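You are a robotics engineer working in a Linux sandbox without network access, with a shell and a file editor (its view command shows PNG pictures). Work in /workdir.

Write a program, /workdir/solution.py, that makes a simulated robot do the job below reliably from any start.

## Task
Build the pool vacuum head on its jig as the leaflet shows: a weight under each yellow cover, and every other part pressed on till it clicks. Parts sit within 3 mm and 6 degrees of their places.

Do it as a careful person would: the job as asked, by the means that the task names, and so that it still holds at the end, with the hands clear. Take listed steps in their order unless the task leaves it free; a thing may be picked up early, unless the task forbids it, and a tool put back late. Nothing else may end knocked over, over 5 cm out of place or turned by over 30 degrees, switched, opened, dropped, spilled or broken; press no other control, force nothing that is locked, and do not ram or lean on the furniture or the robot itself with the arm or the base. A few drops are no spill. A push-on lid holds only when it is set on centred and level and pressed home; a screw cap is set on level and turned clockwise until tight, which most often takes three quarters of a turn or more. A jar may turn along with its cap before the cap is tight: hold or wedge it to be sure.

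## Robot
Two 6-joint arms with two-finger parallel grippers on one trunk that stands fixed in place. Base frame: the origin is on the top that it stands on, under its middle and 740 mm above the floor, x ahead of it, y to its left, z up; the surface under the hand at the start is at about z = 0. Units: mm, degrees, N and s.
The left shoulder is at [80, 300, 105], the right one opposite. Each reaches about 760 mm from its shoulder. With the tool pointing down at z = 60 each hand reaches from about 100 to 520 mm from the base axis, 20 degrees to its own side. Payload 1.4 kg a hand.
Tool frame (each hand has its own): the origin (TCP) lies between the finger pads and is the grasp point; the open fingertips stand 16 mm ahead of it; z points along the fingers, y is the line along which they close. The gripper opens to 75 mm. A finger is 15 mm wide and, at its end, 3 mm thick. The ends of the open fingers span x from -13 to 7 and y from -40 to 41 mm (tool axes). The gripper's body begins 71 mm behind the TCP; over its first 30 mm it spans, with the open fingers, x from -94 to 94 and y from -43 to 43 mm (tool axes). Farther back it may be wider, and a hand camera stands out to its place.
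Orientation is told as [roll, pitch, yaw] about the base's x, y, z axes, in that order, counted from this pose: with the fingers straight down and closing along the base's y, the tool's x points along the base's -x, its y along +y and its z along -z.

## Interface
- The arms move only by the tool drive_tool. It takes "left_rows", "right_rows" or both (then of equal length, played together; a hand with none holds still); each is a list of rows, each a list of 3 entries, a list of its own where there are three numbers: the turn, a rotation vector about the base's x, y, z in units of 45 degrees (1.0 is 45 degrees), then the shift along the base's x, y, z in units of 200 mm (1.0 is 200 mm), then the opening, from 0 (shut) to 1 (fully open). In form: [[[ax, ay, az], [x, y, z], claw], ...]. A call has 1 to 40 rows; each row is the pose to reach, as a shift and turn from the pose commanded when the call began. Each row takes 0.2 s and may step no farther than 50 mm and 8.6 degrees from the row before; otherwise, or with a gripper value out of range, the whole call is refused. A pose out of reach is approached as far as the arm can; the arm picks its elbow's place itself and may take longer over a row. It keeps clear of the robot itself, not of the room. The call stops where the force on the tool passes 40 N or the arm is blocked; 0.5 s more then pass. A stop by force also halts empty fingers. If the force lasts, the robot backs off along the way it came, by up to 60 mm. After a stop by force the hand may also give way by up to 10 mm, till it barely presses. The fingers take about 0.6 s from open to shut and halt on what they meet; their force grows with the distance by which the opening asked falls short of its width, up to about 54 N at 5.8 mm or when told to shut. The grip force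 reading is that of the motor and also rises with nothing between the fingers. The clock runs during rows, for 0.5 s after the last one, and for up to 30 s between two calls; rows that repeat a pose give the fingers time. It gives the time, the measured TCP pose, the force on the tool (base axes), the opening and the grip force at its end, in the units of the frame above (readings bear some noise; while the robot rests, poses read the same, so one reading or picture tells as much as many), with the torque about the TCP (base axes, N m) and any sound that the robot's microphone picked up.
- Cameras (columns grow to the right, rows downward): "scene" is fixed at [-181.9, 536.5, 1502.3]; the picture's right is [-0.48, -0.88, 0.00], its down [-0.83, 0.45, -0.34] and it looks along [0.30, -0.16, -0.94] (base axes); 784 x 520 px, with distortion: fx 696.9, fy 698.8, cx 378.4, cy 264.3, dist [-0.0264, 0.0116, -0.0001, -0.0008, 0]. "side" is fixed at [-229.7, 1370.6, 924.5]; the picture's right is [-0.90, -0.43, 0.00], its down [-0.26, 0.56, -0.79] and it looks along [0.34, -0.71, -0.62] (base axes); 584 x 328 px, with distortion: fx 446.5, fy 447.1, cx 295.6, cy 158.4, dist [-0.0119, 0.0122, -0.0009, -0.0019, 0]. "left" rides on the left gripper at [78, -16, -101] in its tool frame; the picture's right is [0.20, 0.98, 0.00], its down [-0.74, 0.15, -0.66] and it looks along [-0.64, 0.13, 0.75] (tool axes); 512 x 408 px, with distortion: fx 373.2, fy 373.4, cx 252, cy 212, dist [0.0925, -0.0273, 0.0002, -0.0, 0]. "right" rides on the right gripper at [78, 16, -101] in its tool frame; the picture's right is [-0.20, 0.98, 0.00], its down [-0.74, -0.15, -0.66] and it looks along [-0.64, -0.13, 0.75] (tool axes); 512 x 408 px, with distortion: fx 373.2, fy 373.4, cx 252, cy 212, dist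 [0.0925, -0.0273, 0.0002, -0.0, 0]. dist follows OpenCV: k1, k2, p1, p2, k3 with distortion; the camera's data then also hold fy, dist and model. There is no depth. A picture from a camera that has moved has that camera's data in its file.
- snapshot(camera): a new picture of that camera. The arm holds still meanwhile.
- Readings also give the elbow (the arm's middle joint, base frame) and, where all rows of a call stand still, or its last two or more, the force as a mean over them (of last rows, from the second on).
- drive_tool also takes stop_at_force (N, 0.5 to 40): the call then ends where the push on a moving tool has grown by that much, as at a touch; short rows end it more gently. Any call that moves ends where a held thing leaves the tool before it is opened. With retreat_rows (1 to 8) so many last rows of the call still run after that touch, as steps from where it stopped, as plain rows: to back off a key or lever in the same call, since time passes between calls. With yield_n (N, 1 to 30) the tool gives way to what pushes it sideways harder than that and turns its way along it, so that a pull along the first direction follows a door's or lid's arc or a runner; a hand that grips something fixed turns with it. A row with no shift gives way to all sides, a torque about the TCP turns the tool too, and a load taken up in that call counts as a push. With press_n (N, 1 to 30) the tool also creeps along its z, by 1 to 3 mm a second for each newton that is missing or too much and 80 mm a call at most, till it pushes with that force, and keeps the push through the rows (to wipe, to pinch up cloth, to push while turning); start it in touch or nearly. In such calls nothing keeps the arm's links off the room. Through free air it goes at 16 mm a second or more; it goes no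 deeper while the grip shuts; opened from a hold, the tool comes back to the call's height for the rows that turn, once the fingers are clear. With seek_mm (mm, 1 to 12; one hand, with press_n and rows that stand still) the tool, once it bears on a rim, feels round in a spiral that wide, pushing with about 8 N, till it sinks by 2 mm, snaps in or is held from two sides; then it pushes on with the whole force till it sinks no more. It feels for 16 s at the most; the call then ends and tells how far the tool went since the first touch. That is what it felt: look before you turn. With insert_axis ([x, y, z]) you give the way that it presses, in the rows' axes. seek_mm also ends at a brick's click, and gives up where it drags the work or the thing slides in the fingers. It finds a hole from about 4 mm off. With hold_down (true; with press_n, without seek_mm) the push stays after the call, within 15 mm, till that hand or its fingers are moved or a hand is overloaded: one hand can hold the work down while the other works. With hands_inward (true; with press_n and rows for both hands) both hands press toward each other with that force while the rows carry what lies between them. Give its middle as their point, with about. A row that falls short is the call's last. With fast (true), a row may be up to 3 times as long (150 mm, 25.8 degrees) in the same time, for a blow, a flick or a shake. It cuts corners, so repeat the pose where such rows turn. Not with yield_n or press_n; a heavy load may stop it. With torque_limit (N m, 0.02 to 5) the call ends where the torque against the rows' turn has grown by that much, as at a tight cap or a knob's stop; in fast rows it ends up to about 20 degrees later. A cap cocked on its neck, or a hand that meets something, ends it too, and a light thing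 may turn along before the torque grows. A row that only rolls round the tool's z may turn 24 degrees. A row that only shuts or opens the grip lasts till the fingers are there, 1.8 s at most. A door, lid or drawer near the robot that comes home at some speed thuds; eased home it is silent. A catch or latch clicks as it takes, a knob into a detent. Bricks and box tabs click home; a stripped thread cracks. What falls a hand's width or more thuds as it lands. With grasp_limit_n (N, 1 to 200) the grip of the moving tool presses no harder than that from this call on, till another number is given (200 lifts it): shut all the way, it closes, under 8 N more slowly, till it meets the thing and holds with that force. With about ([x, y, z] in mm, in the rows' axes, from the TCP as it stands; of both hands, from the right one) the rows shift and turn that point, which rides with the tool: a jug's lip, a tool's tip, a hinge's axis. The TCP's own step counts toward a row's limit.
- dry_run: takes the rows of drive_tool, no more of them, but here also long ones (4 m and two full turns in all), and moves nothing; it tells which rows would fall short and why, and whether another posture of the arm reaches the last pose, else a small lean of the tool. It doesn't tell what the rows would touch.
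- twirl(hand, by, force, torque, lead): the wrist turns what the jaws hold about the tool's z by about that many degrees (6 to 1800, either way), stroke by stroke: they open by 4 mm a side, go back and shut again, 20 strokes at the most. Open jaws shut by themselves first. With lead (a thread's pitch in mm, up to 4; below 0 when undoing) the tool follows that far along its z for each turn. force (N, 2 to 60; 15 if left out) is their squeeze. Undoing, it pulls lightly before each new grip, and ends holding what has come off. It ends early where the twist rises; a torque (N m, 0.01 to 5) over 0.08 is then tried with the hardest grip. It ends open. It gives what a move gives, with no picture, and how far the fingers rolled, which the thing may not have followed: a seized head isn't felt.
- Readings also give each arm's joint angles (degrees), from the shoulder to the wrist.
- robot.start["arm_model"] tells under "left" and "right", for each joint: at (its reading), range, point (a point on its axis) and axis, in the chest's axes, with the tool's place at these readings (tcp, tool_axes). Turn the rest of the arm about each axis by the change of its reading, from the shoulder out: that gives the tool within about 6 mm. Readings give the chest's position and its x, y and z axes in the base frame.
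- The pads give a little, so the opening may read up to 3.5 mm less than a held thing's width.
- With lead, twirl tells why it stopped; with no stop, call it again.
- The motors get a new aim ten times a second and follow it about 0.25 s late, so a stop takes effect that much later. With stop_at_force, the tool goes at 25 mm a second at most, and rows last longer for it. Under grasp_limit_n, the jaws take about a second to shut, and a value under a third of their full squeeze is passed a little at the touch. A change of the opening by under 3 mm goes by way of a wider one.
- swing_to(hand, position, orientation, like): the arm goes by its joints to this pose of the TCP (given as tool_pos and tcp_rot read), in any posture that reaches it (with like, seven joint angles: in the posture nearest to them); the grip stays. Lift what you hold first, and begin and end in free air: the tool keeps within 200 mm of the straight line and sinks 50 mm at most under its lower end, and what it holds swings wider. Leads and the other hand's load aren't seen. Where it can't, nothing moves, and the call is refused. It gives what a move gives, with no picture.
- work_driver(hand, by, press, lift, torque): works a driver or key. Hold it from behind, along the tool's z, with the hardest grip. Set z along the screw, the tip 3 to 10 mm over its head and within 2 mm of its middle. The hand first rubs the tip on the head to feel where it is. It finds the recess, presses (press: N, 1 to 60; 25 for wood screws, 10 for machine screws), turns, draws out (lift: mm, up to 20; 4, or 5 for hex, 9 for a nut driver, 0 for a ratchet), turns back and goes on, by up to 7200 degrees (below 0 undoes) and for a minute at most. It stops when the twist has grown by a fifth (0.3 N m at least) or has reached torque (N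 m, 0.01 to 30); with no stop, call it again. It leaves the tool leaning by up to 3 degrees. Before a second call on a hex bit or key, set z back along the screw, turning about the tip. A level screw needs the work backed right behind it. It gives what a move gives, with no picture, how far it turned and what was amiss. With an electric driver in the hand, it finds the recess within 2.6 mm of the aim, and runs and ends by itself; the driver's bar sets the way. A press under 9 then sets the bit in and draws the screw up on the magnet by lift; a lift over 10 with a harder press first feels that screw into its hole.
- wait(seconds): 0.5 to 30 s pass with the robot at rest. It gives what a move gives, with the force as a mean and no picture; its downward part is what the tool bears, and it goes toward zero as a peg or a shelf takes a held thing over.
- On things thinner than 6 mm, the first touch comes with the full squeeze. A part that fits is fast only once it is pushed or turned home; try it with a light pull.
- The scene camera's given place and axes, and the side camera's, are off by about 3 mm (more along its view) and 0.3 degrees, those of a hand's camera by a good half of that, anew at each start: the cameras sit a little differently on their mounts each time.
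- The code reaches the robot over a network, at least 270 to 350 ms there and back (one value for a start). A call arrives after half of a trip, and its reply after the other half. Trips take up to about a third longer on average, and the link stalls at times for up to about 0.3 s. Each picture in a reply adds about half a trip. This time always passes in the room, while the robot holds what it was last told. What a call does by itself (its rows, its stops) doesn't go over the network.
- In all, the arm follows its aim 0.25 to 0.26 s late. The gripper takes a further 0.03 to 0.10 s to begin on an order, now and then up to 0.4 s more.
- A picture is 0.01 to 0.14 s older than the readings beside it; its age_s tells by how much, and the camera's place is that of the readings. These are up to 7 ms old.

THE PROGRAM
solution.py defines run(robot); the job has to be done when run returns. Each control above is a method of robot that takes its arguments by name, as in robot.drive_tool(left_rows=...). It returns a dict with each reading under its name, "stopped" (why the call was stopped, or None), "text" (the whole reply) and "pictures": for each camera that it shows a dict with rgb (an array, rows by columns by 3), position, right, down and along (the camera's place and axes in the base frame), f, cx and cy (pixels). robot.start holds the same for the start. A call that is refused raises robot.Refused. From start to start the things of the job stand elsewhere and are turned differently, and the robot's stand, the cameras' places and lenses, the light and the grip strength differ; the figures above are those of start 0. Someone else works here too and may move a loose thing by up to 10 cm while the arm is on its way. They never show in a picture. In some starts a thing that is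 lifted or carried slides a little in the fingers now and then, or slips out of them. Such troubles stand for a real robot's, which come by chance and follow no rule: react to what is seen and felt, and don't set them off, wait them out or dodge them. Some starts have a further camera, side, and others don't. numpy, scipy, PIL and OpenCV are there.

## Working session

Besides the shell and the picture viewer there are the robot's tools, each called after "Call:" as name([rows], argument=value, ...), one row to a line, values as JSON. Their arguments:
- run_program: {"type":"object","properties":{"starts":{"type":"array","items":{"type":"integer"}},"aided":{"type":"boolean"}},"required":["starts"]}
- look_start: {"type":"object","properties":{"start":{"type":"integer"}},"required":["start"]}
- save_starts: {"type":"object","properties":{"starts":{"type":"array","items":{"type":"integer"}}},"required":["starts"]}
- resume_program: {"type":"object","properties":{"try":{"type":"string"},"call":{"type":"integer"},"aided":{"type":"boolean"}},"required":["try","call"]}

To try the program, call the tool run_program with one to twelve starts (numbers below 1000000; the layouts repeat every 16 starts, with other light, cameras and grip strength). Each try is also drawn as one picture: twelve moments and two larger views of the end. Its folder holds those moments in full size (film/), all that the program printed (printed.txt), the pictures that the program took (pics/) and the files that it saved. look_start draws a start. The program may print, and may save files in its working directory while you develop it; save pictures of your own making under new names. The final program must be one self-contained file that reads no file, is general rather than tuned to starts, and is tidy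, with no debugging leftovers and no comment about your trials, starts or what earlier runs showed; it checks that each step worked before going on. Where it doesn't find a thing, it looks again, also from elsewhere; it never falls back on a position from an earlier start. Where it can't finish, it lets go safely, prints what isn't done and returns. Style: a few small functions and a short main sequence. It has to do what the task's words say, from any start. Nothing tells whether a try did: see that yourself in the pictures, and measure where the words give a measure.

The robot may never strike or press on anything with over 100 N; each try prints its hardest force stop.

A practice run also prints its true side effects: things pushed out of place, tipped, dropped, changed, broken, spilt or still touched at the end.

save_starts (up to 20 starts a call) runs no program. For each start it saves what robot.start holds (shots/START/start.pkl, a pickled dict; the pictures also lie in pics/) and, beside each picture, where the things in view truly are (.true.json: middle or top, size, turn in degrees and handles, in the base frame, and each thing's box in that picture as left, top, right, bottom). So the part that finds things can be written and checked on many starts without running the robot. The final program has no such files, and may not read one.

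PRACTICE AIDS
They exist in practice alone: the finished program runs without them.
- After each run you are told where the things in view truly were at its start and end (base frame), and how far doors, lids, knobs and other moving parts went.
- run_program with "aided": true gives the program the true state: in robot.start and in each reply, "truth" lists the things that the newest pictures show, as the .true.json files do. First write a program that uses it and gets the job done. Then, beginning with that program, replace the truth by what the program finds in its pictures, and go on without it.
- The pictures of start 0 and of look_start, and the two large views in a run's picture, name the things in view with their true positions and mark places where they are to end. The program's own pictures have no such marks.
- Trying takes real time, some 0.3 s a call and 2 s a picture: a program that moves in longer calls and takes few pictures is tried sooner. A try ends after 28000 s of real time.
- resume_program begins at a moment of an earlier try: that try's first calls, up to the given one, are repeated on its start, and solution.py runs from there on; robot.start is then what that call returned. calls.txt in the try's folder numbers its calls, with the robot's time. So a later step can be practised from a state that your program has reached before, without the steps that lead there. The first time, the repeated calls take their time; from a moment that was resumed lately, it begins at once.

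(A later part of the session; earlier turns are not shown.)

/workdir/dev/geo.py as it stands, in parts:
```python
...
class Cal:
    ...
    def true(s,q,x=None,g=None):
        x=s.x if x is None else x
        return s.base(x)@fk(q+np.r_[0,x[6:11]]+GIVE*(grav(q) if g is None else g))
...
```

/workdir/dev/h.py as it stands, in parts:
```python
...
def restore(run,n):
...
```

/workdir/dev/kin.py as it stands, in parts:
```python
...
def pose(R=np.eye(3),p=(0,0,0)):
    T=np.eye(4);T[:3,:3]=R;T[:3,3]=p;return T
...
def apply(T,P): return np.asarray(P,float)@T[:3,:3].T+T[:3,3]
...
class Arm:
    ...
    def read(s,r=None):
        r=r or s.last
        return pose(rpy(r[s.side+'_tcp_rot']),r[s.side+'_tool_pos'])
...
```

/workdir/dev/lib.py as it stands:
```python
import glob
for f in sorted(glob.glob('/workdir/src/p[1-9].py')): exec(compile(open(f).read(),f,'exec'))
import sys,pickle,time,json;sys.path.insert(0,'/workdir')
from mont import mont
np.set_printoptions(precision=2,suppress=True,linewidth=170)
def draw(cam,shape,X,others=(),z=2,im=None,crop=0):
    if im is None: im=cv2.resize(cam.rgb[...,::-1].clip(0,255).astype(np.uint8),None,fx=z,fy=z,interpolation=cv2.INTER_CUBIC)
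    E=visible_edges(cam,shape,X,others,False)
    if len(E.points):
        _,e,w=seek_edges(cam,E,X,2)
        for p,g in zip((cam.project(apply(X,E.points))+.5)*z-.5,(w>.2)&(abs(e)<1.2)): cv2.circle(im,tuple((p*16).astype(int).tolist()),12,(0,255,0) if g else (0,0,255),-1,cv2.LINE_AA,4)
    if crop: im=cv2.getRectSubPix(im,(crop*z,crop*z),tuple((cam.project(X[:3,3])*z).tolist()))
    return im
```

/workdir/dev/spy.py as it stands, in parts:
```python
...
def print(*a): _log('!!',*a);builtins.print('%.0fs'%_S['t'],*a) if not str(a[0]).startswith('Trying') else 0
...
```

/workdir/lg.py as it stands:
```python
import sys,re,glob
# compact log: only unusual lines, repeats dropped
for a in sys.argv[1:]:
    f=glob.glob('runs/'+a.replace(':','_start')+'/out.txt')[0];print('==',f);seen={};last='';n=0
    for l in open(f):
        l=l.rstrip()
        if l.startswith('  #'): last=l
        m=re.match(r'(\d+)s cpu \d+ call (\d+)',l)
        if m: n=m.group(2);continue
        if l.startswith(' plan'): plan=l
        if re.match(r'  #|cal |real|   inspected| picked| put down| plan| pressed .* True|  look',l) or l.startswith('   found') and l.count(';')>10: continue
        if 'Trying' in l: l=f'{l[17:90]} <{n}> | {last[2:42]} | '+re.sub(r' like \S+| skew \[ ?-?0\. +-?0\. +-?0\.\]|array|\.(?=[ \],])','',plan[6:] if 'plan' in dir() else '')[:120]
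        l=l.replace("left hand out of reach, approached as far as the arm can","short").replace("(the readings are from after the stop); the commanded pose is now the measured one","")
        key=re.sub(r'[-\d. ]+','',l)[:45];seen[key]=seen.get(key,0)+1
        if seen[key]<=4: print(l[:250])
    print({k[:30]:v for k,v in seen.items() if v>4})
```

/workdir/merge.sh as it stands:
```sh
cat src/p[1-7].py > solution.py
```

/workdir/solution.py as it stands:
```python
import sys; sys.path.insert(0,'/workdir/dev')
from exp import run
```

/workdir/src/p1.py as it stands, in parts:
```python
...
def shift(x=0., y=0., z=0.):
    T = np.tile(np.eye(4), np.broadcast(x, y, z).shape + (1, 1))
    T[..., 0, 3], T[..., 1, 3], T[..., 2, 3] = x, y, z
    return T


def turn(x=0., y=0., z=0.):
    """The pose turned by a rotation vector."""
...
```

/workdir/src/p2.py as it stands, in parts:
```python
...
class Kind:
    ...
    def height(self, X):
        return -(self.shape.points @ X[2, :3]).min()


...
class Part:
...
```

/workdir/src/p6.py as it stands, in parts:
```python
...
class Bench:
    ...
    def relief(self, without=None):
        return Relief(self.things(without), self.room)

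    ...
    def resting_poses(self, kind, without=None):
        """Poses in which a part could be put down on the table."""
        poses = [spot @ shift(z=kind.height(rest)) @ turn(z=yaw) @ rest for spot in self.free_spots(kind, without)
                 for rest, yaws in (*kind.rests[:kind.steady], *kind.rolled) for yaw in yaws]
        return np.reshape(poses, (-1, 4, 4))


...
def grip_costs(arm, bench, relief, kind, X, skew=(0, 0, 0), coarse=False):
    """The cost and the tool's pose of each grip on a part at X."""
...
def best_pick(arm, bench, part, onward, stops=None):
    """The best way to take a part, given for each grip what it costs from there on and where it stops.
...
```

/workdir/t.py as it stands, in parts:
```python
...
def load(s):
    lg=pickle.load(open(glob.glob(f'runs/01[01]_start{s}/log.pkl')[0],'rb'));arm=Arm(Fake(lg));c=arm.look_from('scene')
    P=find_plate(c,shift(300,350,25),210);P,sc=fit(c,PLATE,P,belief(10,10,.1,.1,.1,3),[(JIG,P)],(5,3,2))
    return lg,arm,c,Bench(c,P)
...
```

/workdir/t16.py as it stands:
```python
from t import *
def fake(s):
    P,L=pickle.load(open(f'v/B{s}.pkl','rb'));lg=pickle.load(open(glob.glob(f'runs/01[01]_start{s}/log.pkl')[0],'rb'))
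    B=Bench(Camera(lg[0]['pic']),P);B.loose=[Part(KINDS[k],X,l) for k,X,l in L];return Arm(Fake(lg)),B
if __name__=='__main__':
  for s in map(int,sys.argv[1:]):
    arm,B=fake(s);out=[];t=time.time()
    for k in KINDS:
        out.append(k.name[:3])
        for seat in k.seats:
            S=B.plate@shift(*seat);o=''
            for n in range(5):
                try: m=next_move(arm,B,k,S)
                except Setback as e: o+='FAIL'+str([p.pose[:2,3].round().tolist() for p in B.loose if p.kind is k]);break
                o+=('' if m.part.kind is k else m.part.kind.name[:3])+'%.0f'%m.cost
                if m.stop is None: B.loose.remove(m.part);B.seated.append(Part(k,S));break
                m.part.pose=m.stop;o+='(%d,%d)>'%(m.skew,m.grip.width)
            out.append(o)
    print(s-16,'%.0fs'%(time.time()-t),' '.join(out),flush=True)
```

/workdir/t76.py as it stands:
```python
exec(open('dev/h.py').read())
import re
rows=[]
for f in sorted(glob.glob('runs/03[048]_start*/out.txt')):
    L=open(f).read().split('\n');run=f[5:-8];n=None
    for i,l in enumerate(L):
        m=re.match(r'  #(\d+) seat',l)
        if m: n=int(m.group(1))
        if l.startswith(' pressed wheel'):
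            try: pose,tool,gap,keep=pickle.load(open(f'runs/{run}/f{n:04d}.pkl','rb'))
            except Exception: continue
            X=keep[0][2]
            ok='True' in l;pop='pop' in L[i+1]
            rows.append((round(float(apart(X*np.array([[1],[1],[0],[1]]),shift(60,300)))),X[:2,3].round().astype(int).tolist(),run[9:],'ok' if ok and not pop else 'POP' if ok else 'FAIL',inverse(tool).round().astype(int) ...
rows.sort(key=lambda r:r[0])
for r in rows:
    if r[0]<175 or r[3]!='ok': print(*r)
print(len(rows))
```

Call:
run_program(starts=[179,189,178,190,195,205])

```text
start 179: the program ran to its end; ended at 1366 s after 848 calls; force stops 0; side effects: none; picture: runs/039_start179/film.png
truly, at the start (base frame, mm): steel weight middle [144.0, 62.0, 7.0], turned 140.0 degrees; steel weight middle [231.0, 28.0, 7.0], turned 143.0 degrees; steel weight middle [340.0, 94.0, 7.0], turned -140.0 degrees; steel weight middle [197.0, -76.0, 7.0], turned -18.0 degrees; vacuum wheel middle [348.0, 787.0, 18.0], turned -76.0 degrees; vacuum wheel middle [290.0, 573.0, 18.0], turned -45.0 degrees; vacuum wheel middle [141.0, 648.0, 18.0], turned 11.0 degrees; vacuum wheel middle [106.0, 513.0, 18.0], turned -78.0 degrees; vacuum wheel middle [109.0, 764.0, 18.0], turned 117.0 degrees; vacuum wheel middle [530.0, 562.0, 14.0], turned -114.0 degrees; vacuum wheel middle [416.0, 329.0, 18.0], turned -173.0 degrees; vacuum wheel middle [560.0, 738.0, 14.0], turned 163.0 degrees; weight cover middle [411.0, 228.0, 9.0], turned 101.0 degrees; weight cover middle [422.0, 97.0, 9.0], turned 158.0 degrees; weight cover middle [406.0, -74.0, 9.0], turned -135.0 degrees; weight cover middle [531.0, 45.0, 9.0], turned 100.0 degrees
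truly, at the end (base frame, mm): steel weight middle [265.0, 487.0, 32.0], turned 90.0 degrees; steel weight middle [266.0, 277.0, 32.0], turned -90.0 degrees; steel weight middle [265.0, 424.0, 32.0], turned 90.0 degrees; vacuum wheel middle [207.0, 495.0, 34.0], turned -90.0 degrees; vacuum wheel middle [323.0, 300.0, 34.0], turned -89.0 degrees; vacuum wheel middle [323.0, 495.0, 34.0], turned -90.0 degrees; vacuum wheel middle [323.0, 400.0, 34.0], turned -89.0 degrees; vacuum wheel middle [207.0, 400.0, 34.0], turned 90.0 degrees; vacuum wheel middle [208.0, 205.0, 34.0], turned -89.0 degrees; vacuum wheel middle [207.0, 300.0, 34.0], turned -90.0 degrees; vacuum wheel middle [324.0, 205.0, 34.0], turned 91.0 degrees; weight cover middle [266.0, 214.0, 34.0], turned 90.0 degrees; weight cover middle [265.0, 276.0, 34.0], turned 90.0 degrees; weight cover middle [265.0, 424.0, 34.0], turned -90.0 degrees; weight cover middle [265.0, 486.0, 34.0], turned 90.0 degrees; hose cuff middle [251.0, 350.0, 60.0], turned -80.0 degrees
1366s The vacuum head is built.

start 189: the program ran to its end; ended at 1324 s after 810 calls; force stops 0; side effects: none; picture: runs/039_start189/film.png
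truly, at the start (base frame, mm): steel weight middle [432.0, 121.0, 7.0], turned -23.0 degrees; steel weight middle [162.0, -73.0, 7.0], turned -95.0 degrees; steel weight middle [271.0, 40.0, 7.0], turned 31.0 degrees; steel weight middle [476.0, -3.0, 7.0], turned 70.0 degrees; vacuum wheel middle [434.0, 457.0, 18.0], turned 65.0 degrees; vacuum wheel middle [120.0, 391.0, 18.0], turned -71.0 degrees; vacuum wheel middle [356.0, 577.0, 18.0], turned -21.0 degrees; vacuum wheel middle [164.0, 678.0, 18.0], turned 22.0 degrees; vacuum wheel middle [526.0, 575.0, 18.0], turned -75.0 degrees; vacuum wheel middle [263.0, 565.0, 19.0], turned 9.0 degrees; vacuum wheel middle [66.0, 492.0, 18.0], turned 46.0 degrees; vacuum wheel middle [318.0, 869.0, 18.0], turned 123.0 degrees; weight cover middle [422.0, 233.0, 9.0], turned -145.0 degrees; weight cover middle [420.0, -93.0, 9.0], turned 178.0 degrees; weight cover middle [177.0, 3.0, 9.0], turned 99.0 degrees; weight cover middle [355.0, 55.0, 9.0], turned 3.0 degrees
truly, at the end (base frame, mm): steel weight middle [265.0, 425.0, 32.0], turned 90.0 degrees; steel weight middle [265.0, 277.0, 32.0], turned -90.0 degrees; steel weight middle [265.0, 214.0, 32.0], turned 90.0 degrees; steel weight middle [266.0, 486.0, 32.0], turned 90.0 degrees; vacuum wheel middle [207.0, 205.0, 34.0], turned 90.0 degrees; vacuum wheel middle [208.0, 495.0, 34.0], turned -91.0 degrees; vacuum wheel middle [324.0, 400.0, 34.0], turned -90.0 degrees; vacuum wheel middle [324.0, 495.0, 34.0], turned -90.0 degrees; vacuum wheel middle [207.0, 300.0, 34.0], turned -90.0 degrees; vacuum wheel middle [323.0, 300.0, 34.0], turned -90.0 degrees; vacuum wheel middle [323.0, 205.0, 34.0], turned -90.0 degrees; vacuum wheel middle [208.0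, 400.0, 34.0], turned 90.0 degrees; weight cover middle [266.0, 424.0, 34.0], turned -90.0 degrees; weight cover middle [266.0, 486.0, 34.0], turned -90.0 degrees; weight cover middle [265.0, 276.0, 34.0], turned 90.0 degrees; weight cover middle [265.0, 214.0, 34.0], turned 90.0 degrees
1324s The vacuum head is built.

start 178: the program ran to its end; ended at 1623 s after 962 calls; force stops 0; side effects: none; picture: runs/039_start178/film.png
truly, at the start (base frame, mm): steel weight middle [186.0, 28.0, 7.0], turned 81.0 degrees; steel weight middle [259.0, -53.0, 7.0], turned 127.0 degrees; steel weight middle [600.0, 17.0, 7.0], turned -68.0 degrees; steel weight middle [262.0, 73.0, 7.0], turned -89.0 degrees; vacuum wheel middle [486.0, 805.0, 18.0], turned -174.0 degrees; vacuum wheel middle [310.0, 560.0, 18.0], turned -89.0 degrees; vacuum wheel middle [504.0, 672.0, 18.0], turned -160.0 degrees; vacuum wheel middle [111.0, 506.0, 18.0], turned 0.0 degrees; vacuum wheel middle [383.0, 805.0, 18.0], turned -133.0 degrees; vacuum wheel middle [405.0, 346.0, 18.0], turned -66.0 degrees; vacuum wheel middle [161.0, 641.0, 18.0], turned -59.0 degrees; vacuum wheel middle [165.0, 745.0, 18.0], turned -164.0 degrees; weight cover middle [411.0, 235.0, 9.0], turned -97.0 degrees; weight cover middle [378.0, -76.0, 9.0], turned -43.0 degrees; weight cover middle [361.0, 97.0, 9.0], turned -106.0 degrees; weight cover middle [403.0, 18.0, 9.0], turned -83.0 degrees
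truly, at the end (base frame, mm): steel weight middle [264.0, 276.0, 32.0], turned 90.0 degrees; steel weight middle [264.0, 424.0, 32.0], turned -90.0 degrees; steel weight middle [264.0, 487.0, 32.0], turned -90.0 degrees; vacuum wheel middle [207.0, 495.0, 34.0], turned 90.0 degrees; vacuum wheel middle [323.0, 495.0, 34.0], turned -89.0 degrees; vacuum wheel middle [207.0, 400.0, 34.0], turned 90.0 degrees; vacuum wheel middle [323.0, 205.0, 34.0], turned -90.0 degrees; vacuum wheel middle [207.0, 300.0, 34.0], turned 90.0 degrees; vacuum wheel middle [323.0, 300.0, 34.0], turned -90.0 degrees; vacuum wheel middle [323.0, 400.0, 34.0], turned -89.0 degrees; vacuum wheel middle [207.0, 205.0, 34.0], turned 90.0 degrees; weight cover middle [265.0, 214.0, 34.0], turned -90.0 degrees; weight cover middle [265.0, 424.0, 34.0], turned -90.0 degrees; weight cover middle [265.0, 486.0, 34.0], turned -90.0 degrees; weight cover middle [265.0, 276.0, 34.0], turned -90.0 degrees; hose cuff middle [251.0, 350.0, 60.0], turned -179.0 degrees
1623s The vacuum head is built.

start 190: the program ran to its end; ended at 1254 s after 791 calls; force stops 0; side effects: none; picture: runs/039_start190/film.png
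truly, at the start (base frame, mm): steel weight middle [116.0, 18.0, 7.0], turned -24.0 degrees; steel weight middle [76.0, 132.0, 7.0], turned 79.0 degrees; steel weight middle [455.0, 26.0, 7.0], turned 107.0 degrees; steel weight middle [341.0, 30.0, 7.0], turned 76.0 degrees; vacuum wheel middle [274.0, 584.0, 18.0], turned -108.0 degrees; vacuum wheel middle [169.0, 714.0, 18.0], turned -75.0 degrees; vacuum wheel middle [286.0, 836.0, 18.0], turned -174.0 degrees; vacuum wheel middle [106.0, 562.0, 18.0], turned -129.0 degrees; vacuum wheel middle [441.0, 475.0, 18.0], turned 172.0 degrees; vacuum wheel middle [175.0, 610.0, 18.0], turned -42.0 degrees; vacuum wheel middle [271.0, 721.0, 27.0], turned -107.0 degrees; vacuum wheel middle [504.0, 611.0, 18.0], turned 136.0 degrees; weight cover middle [401.0, 97.0, 9.0], turned -71.0 degrees; weight cover middle [428.0, 377.0, 9.0], turned -77.0 degrees; weight cover middle [209.0, 26.0, 9.0], turned 0.0 degrees; weight cover middle [586.0, -32.0, 9.0], turned 162.0 degrees
truly, at the end (base frame, mm): steel weight middle [266.0, 486.0, 32.0], turned 90.0 degrees; steel weight middle [265.0, 276.0, 32.0], turned 90.0 degrees; steel weight middle [266.0, 424.0, 32.0], turned 90.0 degrees; vacuum wheel middle [324.0, 400.0, 34.0], turned -90.0 degrees; vacuum wheel middle [208.0, 205.0, 34.0], turned -89.0 degrees; vacuum wheel middle [208.0, 400.0, 34.0], turned 90.0 degrees; vacuum wheel middle [324.0, 300.0, 34.0], turned 90.0 degrees; vacuum wheel middle [324.0, 495.0, 34.0], turned 90.0 degrees; vacuum wheel middle [324.0, 205.0, 34.0], turned -90.0 degrees; vacuum wheel middle [208.0, 495.0, 34.0], turned 90.0 degrees; vacuum wheel middle [208.0, 300.0, 34.0], turned 91.0 degrees; weight cover middle [266.0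, 276.0, 34.0], turned -90.0 degrees; weight cover middle [266.0, 424.0, 34.0], turned -90.0 degrees; weight cover middle [266.0, 214.0, 34.0], turned 90.0 degrees; weight cover middle [266.0, 486.0, 34.0], turned 90.0 degrees; hose cuff middle [252.0, 350.0, 60.0], turned -115.0 degrees
1254s The vacuum head is built.

start 195: the program ran to its end; ended at 1446 s after 877 calls; force stops 0; side effects: none; picture: runs/039_start195/film.png
truly, at the start (base frame, mm): steel weight middle [144.0, 62.0, 7.0], turned 140.0 degrees; steel weight middle [231.0, 28.0, 7.0], turned 143.0 degrees; steel weight middle [340.0, 94.0, 7.0], turned -140.0 degrees; steel weight middle [197.0, -76.0, 7.0], turned -18.0 degrees; vacuum wheel middle [348.0, 787.0, 18.0], turned -76.0 degrees; vacuum wheel middle [290.0, 573.0, 18.0], turned -45.0 degrees; vacuum wheel middle [141.0, 648.0, 18.0], turned 11.0 degrees; vacuum wheel middle [106.0, 513.0, 18.0], turned -78.0 degrees; vacuum wheel middle [109.0, 764.0, 18.0], turned 117.0 degrees; vacuum wheel middle [530.0, 562.0, 14.0], turned -114.0 degrees; vacuum wheel middle [416.0, 329.0, 18.0], turned -173.0 degrees; vacuum wheel middle [560.0, 739.0, 14.0], turned 162.0 degrees; weight cover middle [411.0, 228.0, 9.0], turned 101.0 degrees; weight cover middle [422.0, 97.0, 9.0], turned 158.0 degrees; weight cover middle [406.0, -74.0, 9.0], turned -135.0 degrees; weight cover middle [531.0, 45.0, 9.0], turned 100.0 degrees
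truly, at the end (base frame, mm): steel weight middle [264.0, 487.0, 32.0], turned 90.0 degrees; steel weight middle [264.0, 277.0, 32.0], turned -90.0 degrees; steel weight middle [264.0, 214.0, 32.0], turned -90.0 degrees; steel weight middle [264.0, 424.0, 32.0], turned 90.0 degrees; vacuum wheel middle [207.0, 496.0, 34.0], turned -90.0 degrees; vacuum wheel middle [323.0, 301.0, 34.0], turned -90.0 degrees; vacuum wheel middle [323.0, 496.0, 34.0], turned -90.0 degrees; vacuum wheel middle [323.0, 401.0, 34.0], turned -90.0 degrees; vacuum wheel middle [207.0, 401.0, 34.0], turned 90.0 degrees; vacuum wheel middle [206.0, 206.0, 34.0], turned -90.0 degrees; vacuum wheel middle [207.0, 301.0, 34.0], turned -90.0 degrees; vacuum wheel middle [322.0, 206.0, 34.0], turned 90.0 degrees; weight cover middle [264.0, 215.0, 34.0], turned 90.0 degrees; weight cover middle [265.0, 277.0, 34.0], turned 90.0 degrees; weight cover middle [265.0, 425.0, 34.0], turned -90.0 degrees; weight cover middle [265.0, 487.0, 34.0], turned 90.0 degrees
1446s The vacuum head is built.

start 205: the program ran to its end; ended at 1179 s after 745 calls; force stops 0; side effects: none; picture: runs/039_start205/film.png
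truly, at the start (base frame, mm): steel weight middle [432.0, 121.0, 7.0], turned -23.0 degrees; steel weight middle [162.0, -73.0, 7.0], turned -95.0 degrees; steel weight middle [271.0, 40.0, 7.0], turned 31.0 degrees; steel weight middle [476.0, -3.0, 7.0], turned 70.0 degrees; vacuum wheel middle [434.0, 457.0, 18.0], turned 65.0 degrees; vacuum wheel middle [120.0, 391.0, 18.0], turned -71.0 degrees; vacuum wheel middle [356.0, 577.0, 18.0], turned -21.0 degrees; vacuum wheel middle [164.0, 678.0, 18.0], turned 22.0 degrees; vacuum wheel middle [526.0, 575.0, 18.0], turned -75.0 degrees; vacuum wheel middle [263.0, 565.0, 19.0], turned 9.0 degrees; vacuum wheel middle [66.0, 492.0, 18.0], turned 46.0 degrees; vacuum wheel middle [318.0, 869.0, 18.0], turned 123.0 degrees; weight cover middle [422.0, 233.0, 9.0], turned -145.0 degrees; weight cover middle [420.0, -93.0, 9.0], turned 178.0 degrees; weight cover middle [177.0, 3.0, 9.0], turned 99.0 degrees; weight cover middle [355.0, 55.0, 9.0], turned 3.0 degrees
truly, at the end (base frame, mm): steel weight middle [265.0, 425.0, 32.0], turned 90.0 degrees; steel weight middle [265.0, 277.0, 32.0], turned -90.0 degrees; steel weight middle [265.0, 487.0, 32.0], turned 90.0 degrees; vacuum wheel middle [208.0, 205.0, 34.0], turned 90.0 degrees; vacuum wheel middle [207.0, 495.0, 34.0], turned -90.0 degrees; vacuum wheel middle [323.0, 401.0, 34.0], turned -90.0 degrees; vacuum wheel middle [323.0, 496.0, 34.0], turned -90.0 degrees; vacuum wheel middle [207.0, 300.0, 34.0], turned -90.0 degrees; vacuum wheel middle [323.0, 301.0, 34.0], turned -89.0 degrees; vacuum wheel middle [324.0, 206.0, 34.0], turned -89.0 degrees; vacuum wheel middle [207.0, 400.0, 34.0], turned 90.0 degrees; weight cover middle [265.0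, 424.0, 34.0], turned -90.0 degrees; weight cover middle [265.0, 486.0, 34.0], turned -90.0 degrees; weight cover middle [265.0, 276.0, 34.0], turned 90.0 degrees; weight cover middle [265.0, 214.0, 34.0], turned 90.0 degrees; hose cuff middle [251.0, 350.0, 60.0], turned -106.0 degrees
1179s The vacuum head is built.
```

```bash
cd /workdir; sh merge.sh; python lg.py 039:179 039:189 039:178 039:190 039:195 039:205; sed -i "s/03\[048\]/039/; s/r\[0\]<175/r[0]<160/" t76.py; python t76.py
```

```text
== runs/039_start179/out.txt
   found whe [542 750  15] 0.95;
 pressed handle False [ 0.   2.4 19.9] lead [ 0.8  1.4 -0.1] lags 0.3 0.7 0.3 -0.4 -0.3 0.7 2.0 3.2 W 4.2
!! The vacuum head is built.
{}
== runs/039_start189/out.txt
  dry 273 7 every row is in reach
  dry 276 5 every row is in reach
  call 439 {'heard': 'pop'} F [2.0, 1.8, 0.8] at [324.4, 495.3, 56.7]
the wheel does not sit in its seat. <400> | #416 seat (0.84 0.85) 0.84/2 [0.  0.  0. | wheel at [165 680  19] cost 2 w 14 q [-77  32  81  63  93  40] stop None
  call 455 {'heard': 'snap'} F [8.5, 5.0, 3.6] at [329.4, 496.4, 57.8]
  call 456 {'heard': 'pop'} F [-6.9, -4.2, -3.1] at [338.1, 500.1, 97.8]
  dry 616 5 left hand would fall short: row 5 (row 5: the arm would meet the robot's body; short by 45.0 mm and 0.0 degrees; no clear posture reaches the last pose from here)
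  dry 617 5 left hand would fall short: row 5 (row 5: the arm would meet the robot's body; short by 46.0 mm and 0.0 degrees; no clear posture reaches the last pose from here)
  dry 618 7 left hand would fall short: row 7 (row 7: the arm would meet the robot's body; short by 43.0 mm and 0.0 degrees; no clear posture reaches the last pose from here)
  dry 619 11 left hand would fall short: row 10, 11 (row 10: the arm would meet the robot's body; short by 14.0 mm and 2.0 degrees; no clear posture reaches the last pose from here)
  dry 620 7 left hand would fall short: row 7 (row 7: the arm would meet the robot's body; short by 30.0 mm and 0.0 degrees; no clear posture reaches the last pose from here)
  dry 621 6 every row is in reach
  dry 624 5 every row is in reach
 pressed handle False [-0.3  1.9 20.2] lead [ 1.1  0.8 -1.2] lags -0.4 0.1 0.2 0.4 0.1 0.8 1.9 3.2 W 4.7
!! The vacuum head is built.
{}
== runs/039_start178/out.txt
   found cov [427 125   9] 1.07;
the weight cannot be taken as it lies. <121> | #124 m_wei 0.76/4 [-1.6 -2.  -1.3] [ 0.  | weight at [602  18   7] cost 28 w 28 q [  40   68   35   62  122 -117] stop None
the wheel is not where it was seen. <558> | #560 m_whe 0.19/4 [-22.   12.7  -0.4] [  | wheel at [340  90  19] cost 5 w 14 q [30 21 97 61 90 75] stop None
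   found whe [313 116  15] 0.97;
the wheel is not where it was seen. <668> | #670 m_whe 0.19/4 [-18.8  19.3  -0.1] [  | wheel at [291  36  19] cost 2 w 14 q [42 22 97 61 90 72] stop None
   found whe [271  67  15] 1.00;
!! The vacuum head is built.
{}
== runs/039_start190/out.txt
  dry 64 18 every row is in reach
  dry 67 5 every row is in reach
!! The vacuum head is built.
{}
== runs/039_start195/out.txt
   found whe [553 756  15] 0.78;
the cover cannot be taken as it lies. <292> | #294 m_cov 0.96/4 [-0.8  4.6 -1.3] [   0 | cover at [531  44   9] cost 23 w 42 q [ 32  50  57  54 106  37] stop None
  call 553 {'heard': 'pop'} F [2.2, -2.8, 13.0] at [208.0, 196.9, 59.2]
the wheel does not sit in its seat. <509> | #528 seat (0.87 0.84) 0.87/2 [0. 0. 0.]  | wheel at [ 68 695  22] cost 2 w 14 q [-90  30  83  59  92  15] stop None
  dry 561 6 every row is in reach
  dry 562 6 every row is in reach
  call 569 {'heard': 'snap'} F [-0.2, 4.0, 1.0] at [196.2, 209.5, 56.6]
  call 570 {'heard': 'pop'} F [-1.5, 0.7, -1.2] at [197.5, 209.5, 101.2]
  call 684 {'heard': 'pop'} F [2.4, 0.0, 5.3] at [210.3, 393.1, 60.8]
  call 685 {'heard': 'snap'} F [1.4, 0.8, 0.5] at [210.0, 393.2, 59.4]
!! The vacuum head is built.
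{}
== runs/039_start205/out.txt
  dry 267 6 every row is in reach
  dry 270 5 every row is in reach
  dry 564 6 left hand would fall short: row 6 (row 6: the arm would meet the robot's body; short by 43.0 mm and 0.0 degrees; no clear posture reaches the last pose from here)
  dry 565 7 left hand would fall short: row 7 (row 7: the arm would meet the robot's body; short by 44.0 mm and 0.0 degrees; no clear posture reaches the last pose from here)
  dry 566 7 left hand would fall short: row 7 (row 7: the arm would meet the robot's body; short by 37.0 mm and 0.0 degrees; no clear posture reaches the last pose from here)
  dry 567 11 left hand would fall short: row 10, 11 (row 10: the arm would meet the robot's body; short by 11.0 mm and 2.0 degrees; no clear posture reaches the last pose from here)
  dry 568 6 left hand would fall short: row 6 (row 6: the arm would meet the robot's body; short by 33.0 mm and 0.0 degrees; no clear posture reaches the last pose from here)
  dry 569 7 left hand would fall short: row 6, 7 (row 6: the arm would meet the robot's body; short by 6.0 mm and 0.0 degrees; no clear posture reaches the last pose from here)
  dry 570 6 every row is in reach
  dry 573 5 every row is in reach
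!! The vacuum head is built.
{}
145 [205, 299] 179 ok [0, -17, 127, 71, 90, 1] True [-0.2 -0.3  1. ] lead [ 1.2  0.8 -0.7] 7 0.7 0.9 1.6* [ 0.4 -0.3 25.1]
146 [206, 302] 189 ok [0, -12, 124, 73, 90, -1] True [-0.   0.5  1. ] lead [-0.   2.  -1.2] 0.7 -0.8 -0.0* [-0.3 -0.2 26.3]
146 [206, 294] 190 ok [1, -12, 124, 73, 90, 2] True [-0.9  0.4  1.3] lead [-1.2  1.2 -1.4]  -0.6 0.1 0.4* [-1.1 -0.2 25.2]
146 [206, 303] 195 ok [-1, -17, 127, 71, 90, -1] True [0.3 0.3 0.1] lead [-1.3 -0.8  0.1] -0.5 -0.1 0.6* [ 0.3  0.3 25.9]
147 [207, 302] 178 ok [0, -10, 123, 74, 90, -1] True [0.1 0.4 0.4] lead [ 0.1 -0.3 -1.6] 1 0.1 0.8 0.9* [ 0.1  0.2 25.7]
150 [210, 301] 205 ok [0, -14, 126, 71, 90, 0] True [-0.1 -0.6  0.9] lead [ 0.2  0.2 -0.6]  0.2 0.2 -0.1* [ 0.5  0.1 23. ]
174 [207, 208] 195 POP [25, -14, 125, 67, 90, 26] True [ 0.2 -0.7 -0.4] lead [-0.6 -1.5  0.3] 0 0.6 1.8 3.1* [ 1.9  0.5 21.7]
181 [208, 404] 195 POP [-28, -12, 123, 68, 90, -28] True [ 0.3 -0.1  0.4] lead [-1.9 -0.  -0.2] 0.1 -0.3 -0.6* [ 0.8  0.3 26.5]
329 [324, 497] 189 POP [-33, 19, 90, 70, 90, -33] True [ 0.6 -0.5 -0.5] lead [ 1.   0.  -1.8] 0.3 -0.7 -0.1* [-0.5  0.1 25.4]
50
```

View /workdir/runs/039_start189/film.png

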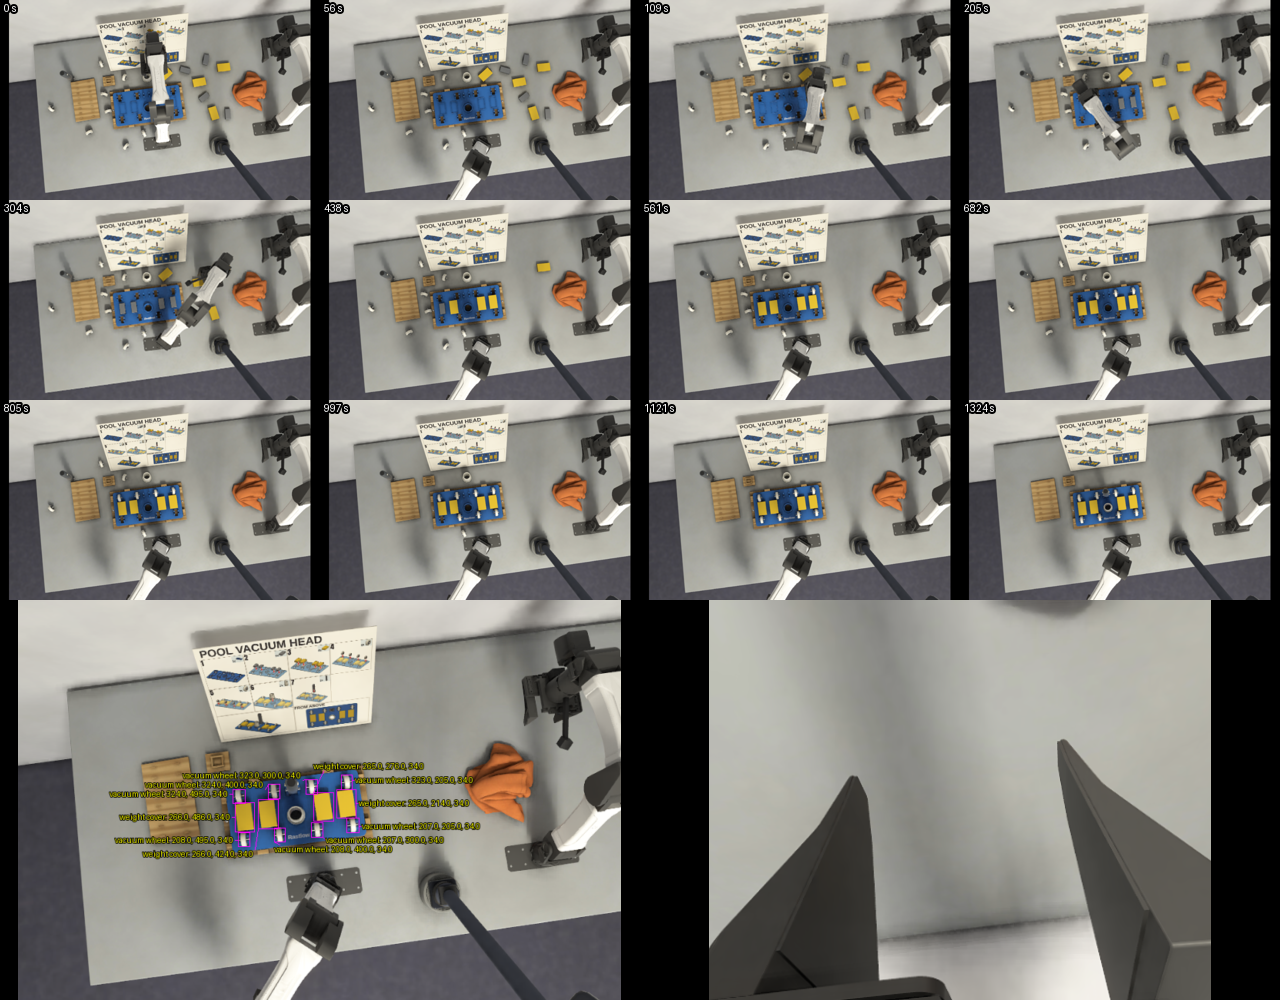

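```bash
cd /workdir; cat t31.py; cat > t78.py <<'E'
exec(open('dev/h.py').read())
im=np.full((1150,800,3),255,np.uint8)
P=lambda x,y:(int(x+60),int(950-y))
col={'steel':(90,90,90),'vacuum wheel':(255,0,0),'weight cover':(0,190,230),'hose':(0,160,0),'handle':(0,0,255)}
seen=set()
for s in range(16):
    T={}
    for cam in ('scene','side','left','right'):
        f=f'shots/{s}/pics/000_{cam}.true.json'
        if os.path.exists(f):
            d=json.load(open(f))
            for t in (d if isinstance(d,list) else d.get('things',d)):
                p=t.get('middle') or t.get('top');T[(t['name'],tuple(p))]=t
    for (n,p),t in T.items():
        seen.add(n)
        c=next((v for k,v in col.items() if k in n),(200,0,200))
        cv2.circle(im,P(*p[:2]),5,c,-1)
for r in (200,400,500,600,700): cv2.circle(im,P(60,300),r,(200,200,200),1)
cv2.imwrite('v/a.png',im);print(seen)
E
python t78.py
```

```text
from t16 import *
def true_bench(s,rng=None):
    arm,B=fake(s);T=json.load(open(f'shots/{s-16}/pics/000_scene.true.json'));T=T if isinstance(T,list) else T['things']
    C=np.array([t['centre'][:2] for t in T if 'wheel' in t['name'] or 'weight' in t['name']],float);pairs=[]
    for p in B.loose:
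        d=norm(C-p.pose[:2,3],axis=1)
        if d.min()<32 and p.kind in KINDS[:3]: pairs.append((p.pose[:2,3],C[d.argmin()]))
    a,b=map(np.array,zip(*pairs));z=lambda v:(v-v.mean(0))@[1,1j];th=np.degrees(np.angle((z(b)*z(a).conj()).sum()))
    M=shift(*a.mean(0))@turn(z=-th)@shift(*-b.mean(0))
    e=Calibration.USUAL.copy()
    if rng: e+=rng.normal(size=17)*Calibration.SPREAD*np.r_[.3,.3,.5,.5,.5,0,np.ones(11)]
    arm.calibration=Calibration(e);arm.calibration.stand=M@arm.calibration.stand
    return arm,B
def dry(arm,B):
    out=[]
    for k in KINDS:
        out.append(k.name[:3])
        for seat in k.seats:
            S=B.plate@shift(*seat);o=''
            for n in range(6*bool(B.parts(k))):
                m=next_move(arm,B,k,S)
                if m.cost==np.inf: o+='FAIL'+str([p.pose[:2,3].round().tolist() for p in B.loose if p.kind is k]);break
                o+=('' if m.part.kind is k else m.part.kind.name[:3])+'%.0f'%m.cost;j3=arm.calibration.joints(m.tool)[2]
                if j3<42: o+='[J%d]'%j3
                if (m.tool@MOUNT)[2,2]>-.53:
                    try: q=viewpoint(arm,B,m.part.pose[:3,3],150+1.7*m.part.kind.shape.radius);el=np.degrees(np.arcsin(-(forward(q)@MOUNT)[2,2]));o+='<e%d,J%d>'%(el,q[2]) if el<45 or q[2]<45 else ''
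                    except Setback: o+='NOVIEW'
                if m.stop is None: B.loose.remove(m.part);B.seated.append(Part(k,S));break
                m.part.pose=m.stop;o+='(%d%s,%d)>'%(m.skew[2],'L'*bool(m.skew[0]),m.grip.width)
            out.append(o)
    return ' '.join(out)
if __name__=='__main__':
  for s in map(int,sys.argv[1:]):
    t=time.time();o=dry(*true_bench(s%100,np.random.default_rng(s) if s>100 else None));print(s%100-16,'%.0fs'%(time.time()-t),o,flush=True)Traceback (most recent call last):
  File "/workdir/t78.py", line 13, in <module>
    p=t.get('middle') or t.get('top');T[(t['name'],tuple(p))]=t
                                                   ~~~~~^^^
TypeError: 'NoneType' object is not iterable
```

View /workdir/v/a.png

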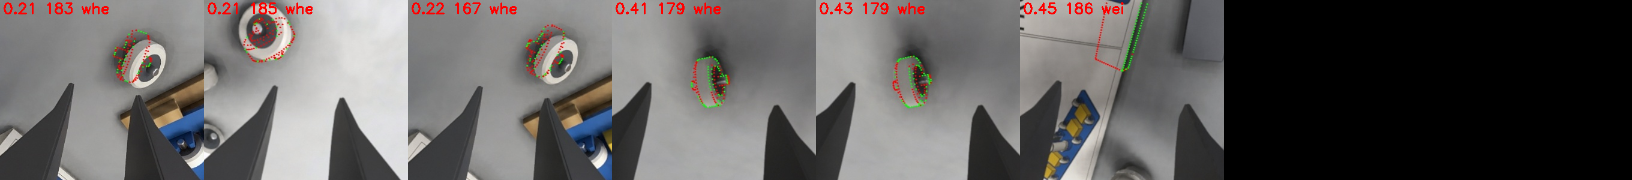

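```bash
cd /workdir; sed -i "s/p=t.get('middle') or t.get('top')/p=t['centre']/" t78.py; cat >> t78.py <<'E'
import re
for run in sorted(glob.glob('runs/03[0489]_start*')):
    a,b=restore(run[5:],0)
    for p in b.loose:
        if p.kind in (CUFF,HANDLE): cv2.circle(im,P(*p.pose[:2,3]),6,(0,160,0) if p.kind is CUFF else (0,0,255),2 if p.pose[2,2]>.9 else -1)
for sh,X in b.fixtures[1:]+[b.leaflet]:
    cv2.polylines(im,[cv2.convexHull(np.array([P(*q[:2]) for q in apply(X,sh.points)]))],True,(0,80,150),1)
cv2.imwrite('v/a.png',im)
E
python t78.py
```

```text
{'vacuum wheel', 'steel weight', 'weight cover'}Traceback (most recent call last):
  File "/workdir/t78.py", line 22, in <module>
    a,b=restore(run[5:],0)
        ~~~~~~~^^^^^^^^^^^
  File "<string>", line 24, in restore
  File "<string>", line 22, in dump_at
IndexError: list index out of range
```

View /workdir/v/a.png

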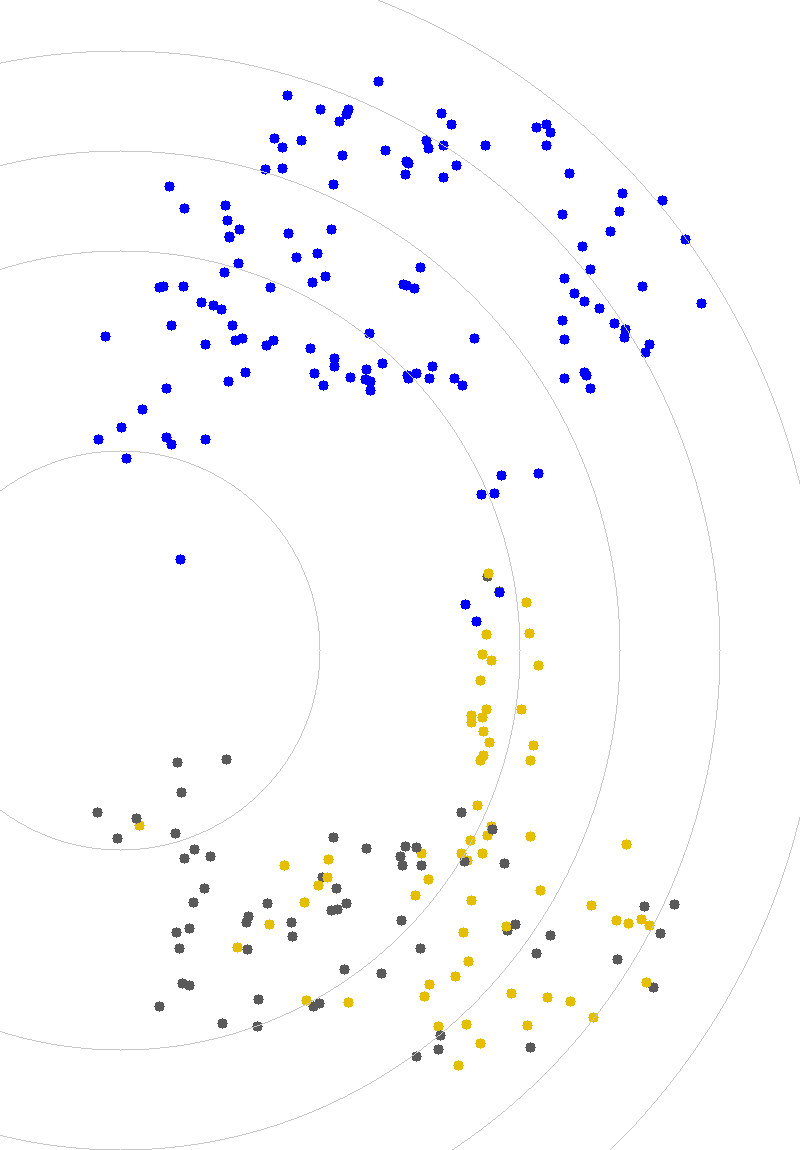

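```bash
cd /workdir; cat > t79.py <<'E'
exec(open('dev/h.py').read())
a,b=restore('039_start189',0);b.loose=[]
pts=[]
for s in range(16):
    T=json.load(open(f'shots/{s}/pics/000_scene.true.json'));T=T if isinstance(T,list) else T['things']
    for t in T:
        k=WHEEL if 'wheel' in t['name'] else COVER if 'cover' in t['name'] else WEIGHT
        pts.append((k,*t['centre'],s))
print(sum(k is WHEEL for k,*_ in pts),'wheels; on side',[(round(x),round(y),s) for k,x,y,z,s in pts if k is WHEEL and z<16], 'high',[(round(x),round(y),z,s) for k,x,y,z,s in pts if z>(20 if k is WHEEL else 10)])
part=int(sys.argv[1]);cache={}
for k,x,y,z,s in sorted(pts,key=lambda p:-np.hypot(p[1]-60,p[2]-300))[part:44:2]:
    seat=b.plate@shift(*k.seats[1]);out=''
    if k not in cache:
        p=Part(k,shift(620,720,19));b.loose=[p];relief=b.relief(p)
        direct=grip_costs(a,b,relief,k,seat)[0];direct[[not g.suits_seat for g in k.grips]]=np.inf
        poses=b.resting_poses(k,p);resting=np.array([grip_costs(a,b,relief,k,X,coarse=True)[0] for X in poses]);onward=direct
        for _ in range(3):
            via=resting+REGRASP+(resting+onward).min(1,keepdims=True);onward=np.minimum(direct,via.min(0))
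        cache[k]=via.min(0),poses[via.argmin(0)]
    for rest,yaws in ([(ORIGIN,range(0,180,20))]+[(turn(x=60),range(0,360,45))]*(k is WHEEL)):
        for yaw in yaws:
            p=Part(k,shift(x,y,k.height(rest)+b.ground.at(np.array([x,y,0.])))@turn(z=yaw)@rest);b.loose=[p]
            c=best_pick(a,b,p,*cache[k]).cost
            out+='X' if c==np.inf else 'c' if c>75 else '.'
        out+=' '
    print(k.name[:3],round(x),round(y),'r',round(np.hypot(x-60,y-300)),'L',s,out,flush=True)
E
(python t79.py 0 > a.txt & python t79.py 1 > b.txt; wait); head -1 a.txt; tail -qn +2 a.txt b.txt | sort -k5 -n -r
```

```text
128 wheels; on side [(383, 773, 0), (282, 795, 0), (530, 562, 3), (559, 739, 3), (222, 782, 7), (322, 587, 9), (179, 721, 10), (185, 578, 11), (346, 789, 15)] high [(265, 674, 27.0, 0), (360, 683, 27.0, 1), (309, 617, 27.0, 4), (257, 697, 27.0, 4), (345, 776, 28.0, 6), (252, 668, 27.0, 8), (343, 666, 27.0, 9), (346, 665, 27.0, 10), (236, 693, 27.0, 11), (228, 717, 27.0, 12), (271, 721, 27.0, 14), (354, 662, 27.0, 15)]
whe 602 750 r 704 L 6 ......... cX..c.Xc 
whe 625 711 r 699 L 1 ......... .X...... 
whe 562 757 r 679 L 15 ......... .c...... 
whe 641 647 r 677 L 1 ......... Xc...... 
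whe 486 826 r 677 L 5 ......... .c...... 
whe 490 818 r 673 L 1 ......... .c...... 
whe 476 823 r 668 L 12 ......... ........ 
whe 559 739 r 665 L 3 ......... ........ 
whe 486 805 r 661 L 2 ......... ........ 
whe 509 777 r 655 L 9 ......... ........ 
whe 550 719 r 645 L 12 ......... ........ 
whe 582 664 r 636 L 6 ......... ........ 
wei 593 -37 r 631 L 1 ......... 
whe 381 837 r 626 L 10 ......... ........ 
whe 318 869 r 625 L 13 ......... ........ 
whe 425 805 r 623 L 8 ......... ........ 
cov 586 -32 r 622 L 14 ......... 
whe 502 736 r 621 L 4 ......... ........ 
whe 391 826 r 621 L 1 ......... ........ 
whe 522 704 r 614 L 8 ......... ........ 
whe 589 606 r 611 L 11 ......... ........ 
wei 600 17 r 610 L 2 ......... 
wei 614 46 r 609 L 5 ......... 
whe 530 681 r 605 L 10 ......... ........ 
whe 585 598 r 604 L 8 ......... ........ 
whe 383 805 r 599 L 2 ......... ........ 
cov 533 -67 r 599 L 5 ......... 
whe 565 621 r 598 L 7 ......... ........ 
cov 589 25 r 596 L 15 ......... 
whe 366 810 r 595 L 4 ......... ........ 
whe 564 613 r 593 L 15 ......... ........ 
whe 554 627 r 592 L 5 ......... ........ 
whe 396 785 r 590 L 11 ......... ........ 
whe 539 642 r 589 L 0 ......... ........ 
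whe 368 802 r 589 L 5 ......... ........ 
whe 288 841 r 587 L 9 ......... ........ 
cov 581 31 r 586 L 9 ......... 
wei 557 -9 r 585 L 6 ......... 
wei 584 44 r 583 L 11 ......... 
whe 286 836 r 582 L 14 ......... ........ 
whe 524 649 r 581 L 12 ......... ........ 
whe 227 855 r 580 L 6 ......... ........ 
whe 504 672 r 579 L 2 ......... ........ 
whe 514 657 r 578 L 4 ......... ........ 
```

```bash
cd /workdir; sed -e 's/key=lambda p:-np.hypot(p\[1\]-60,p\[2\]-300))\[part:44:2\]/key=lambda p:np.hypot(p[1]-60,p[2]-300))[part:14:1]/' t79.py > t80.py; python t80.py 0 > a.txt & cat > t81.py <<'E'
exec(open('dev/h.py').read())
seen={}
for run in sorted(glob.glob('runs/03[0489]_start*')):
    try: a,b=restore(run[5:],0)
    except Exception: continue
    seen[int(run.split('start')[1])%16]=[(p.kind.name[:3],p.pose[:3,3].round().astype(int).tolist(),round(float(p.pose[2,2]),2),round(float(np.hypot(*(p.pose[:2,3]-[60,300]))))) for p in b.loose if p.kind in (CUFF,HANDLE)]
for k in sorted(seen): print(k,sorted(seen[k]))
E
python t81.py; wait; tail -n +2 a.txt
```

```text
0 [('han', [463, 756, 66], 1.0, 609), ('hos', [420, 451, 34], 1.0, 390)]
1 [('han', [519, 616, 66], 1.0, 557), ('hos', [450, 408, 34], 1.0, 404)]
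2 [('han', [481, 650, 13], 0.01, 548), ('hos', [411, 453, 34], 1.0, 383)]
3 [('han', [503, 699, 15], -0.0, 596), ('hos', [419, 458, 34], 1.0, 392)]
4 [('han', [186, 782, 67], 1.0, 498), ('hos', [424, 414, 34], 1.0, 382)]
6 [('han', [422, 809, 67], 1.0, 624), ('hos', [484, 485, 34], 1.0, 463)]
7 [('han', [137, 494, 68], 1.0, 209), ('hos', [398, 355, 34], 1.0, 342)]
8 [('han', [341, 571, 66], 1.0, 390), ('hos', [426, 406, 34], 1.0, 381)]
9 [('han', [492, 700, 65], 1.0, 589), ('hos', [431, 436, 34], 1.0, 395)]
10 [('han', [349, 501, 42], 0.43, 352), ('hos', [418, 443, 34], 1.0, 385)]
11 [('han', [391, 444, 14], 0.01, 361), ('hos', [415, 379, 34], 1.0, 364)]
12 [('han', [315, 771, 67], 1.0, 536), ('hos', [432, 460, 34], 1.0, 405)]
13 [('han', [473, 748, 66], 1.0, 609), ('hos', [418, 336, 34], 1.0, 359)]
14 [('han', [406, 291, 67], 1.0, 347), ('hos', [588, 637, 34], 1.0, 626)]
whe 120 391 r 109 L 13 ......... ........ 
wei 117 188 r 126 L 11 ......... 
wei 166 191 r 152 L 5 ......... 
wei 121 158 r 155 L 4 ......... 
wei 37 138 r 164 L 4 ......... 
wei 76 132 r 169 L 14 ......... 
cov 79 125 r 176 L 7 ......... 
wei 57 112 r 188 L 10 ......... 
wei 115 117 r 191 L 0 ......... 
whe 66 492 r 192 L 13 ......... ........ 
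whe 38 511 r 212 L 11 ......... ........ 
whe 111 506 r 212 L 2 ......... ........ 
wei 134 101 r 212 L 10 ......... 
wei 124 92 r 218 L 9 ......... 
```

```bash
cd /workdir; cat > t82.py <<'E'
exec(open('dev/h.py').read())
a,b=restore('039_start189',0);b.loose=[]
b.seated=[Part(k,b.plate@shift(*s)) for k in KINDS[:3] for s in k.seats]
half=int(sys.argv[1])
jobs=[(HANDLE,p) for p in [(422,809),(503,699),(560,720),(137,494),(90,460),(406,291),(391,444),(315,850),(590,0),(150,120)]]+[(CUFF,p) for p in [(588,637),(600,720),(400,820),(110,480),(420,300),(140,140)]]
cache={}
for k,(x,y) in jobs[half::2]:
    seat=b.plate@shift(*k.seats[0]);out=''
    if k not in cache:
        p=Part(k,shift(620,720,19));b.loose=[p];relief=b.relief(p)
        direct=grip_costs(a,b,relief,k,seat)[0];direct[[not g.suits_seat for g in k.grips]]=np.inf
        poses=b.resting_poses(k,p);resting=np.array([grip_costs(a,b,relief,k,X,coarse=True)[0] for X in poses]);onward=direct
        for _ in range(3):
            via=resting+REGRASP+(resting+onward).min(1,keepdims=True);onward=np.minimum(direct,via.min(0))
        cache[k]=via.min(0),poses[via.argmin(0)]
    for rest,yaws in ([(ORIGIN,range(0,180,45)),(turn(y=90),range(0,360,30))] if k is HANDLE else [(ORIGIN,[0]),(turn(y=96),range(0,360,30))]):
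        for yaw in yaws:
            p=Part(k,shift(x,y,k.height(rest)+b.ground.at(np.array([x,y,0.])))@turn(z=yaw)@rest);b.loose=[p]
            c=best_pick(a,b,p,*cache[k]).cost
            out+='X' if c==np.inf else 'c' if c>110 else '.'
        out+=' '
    print(k.name[:3],x,y,'r',round(np.hypot(x-60,y-300)),out,flush=True)
E
(python t82.py 0 > a.txt & python t82.py 1 > b.txt; wait); cat a.txt b.txt | sort
```

```text
han 137 494 r 209 .... ............ 
han 150 120 r 201 .... ............ 
han 315 850 r 606 .... ............ 
han 391 444 r 361 .... ............ 
han 406 291 r 346 .... ............ 
han 422 809 r 625 .... ............ 
han 503 699 r 596 .... ............ 
han 560 720 r 653 .... .....c.....c 
han 590 0 r 609 .... ............ 
han 90 460 r 163 .... ............ 
hos 110 480 r 187 . ............ 
hos 140 140 r 179 . ............ 
hos 400 820 r 621 . ............ 
hos 420 300 r 360 . ............ 
hos 588 637 r 626 . ...X.....X.. 
hos 600 720 r 684 . ....X.....XX 
```

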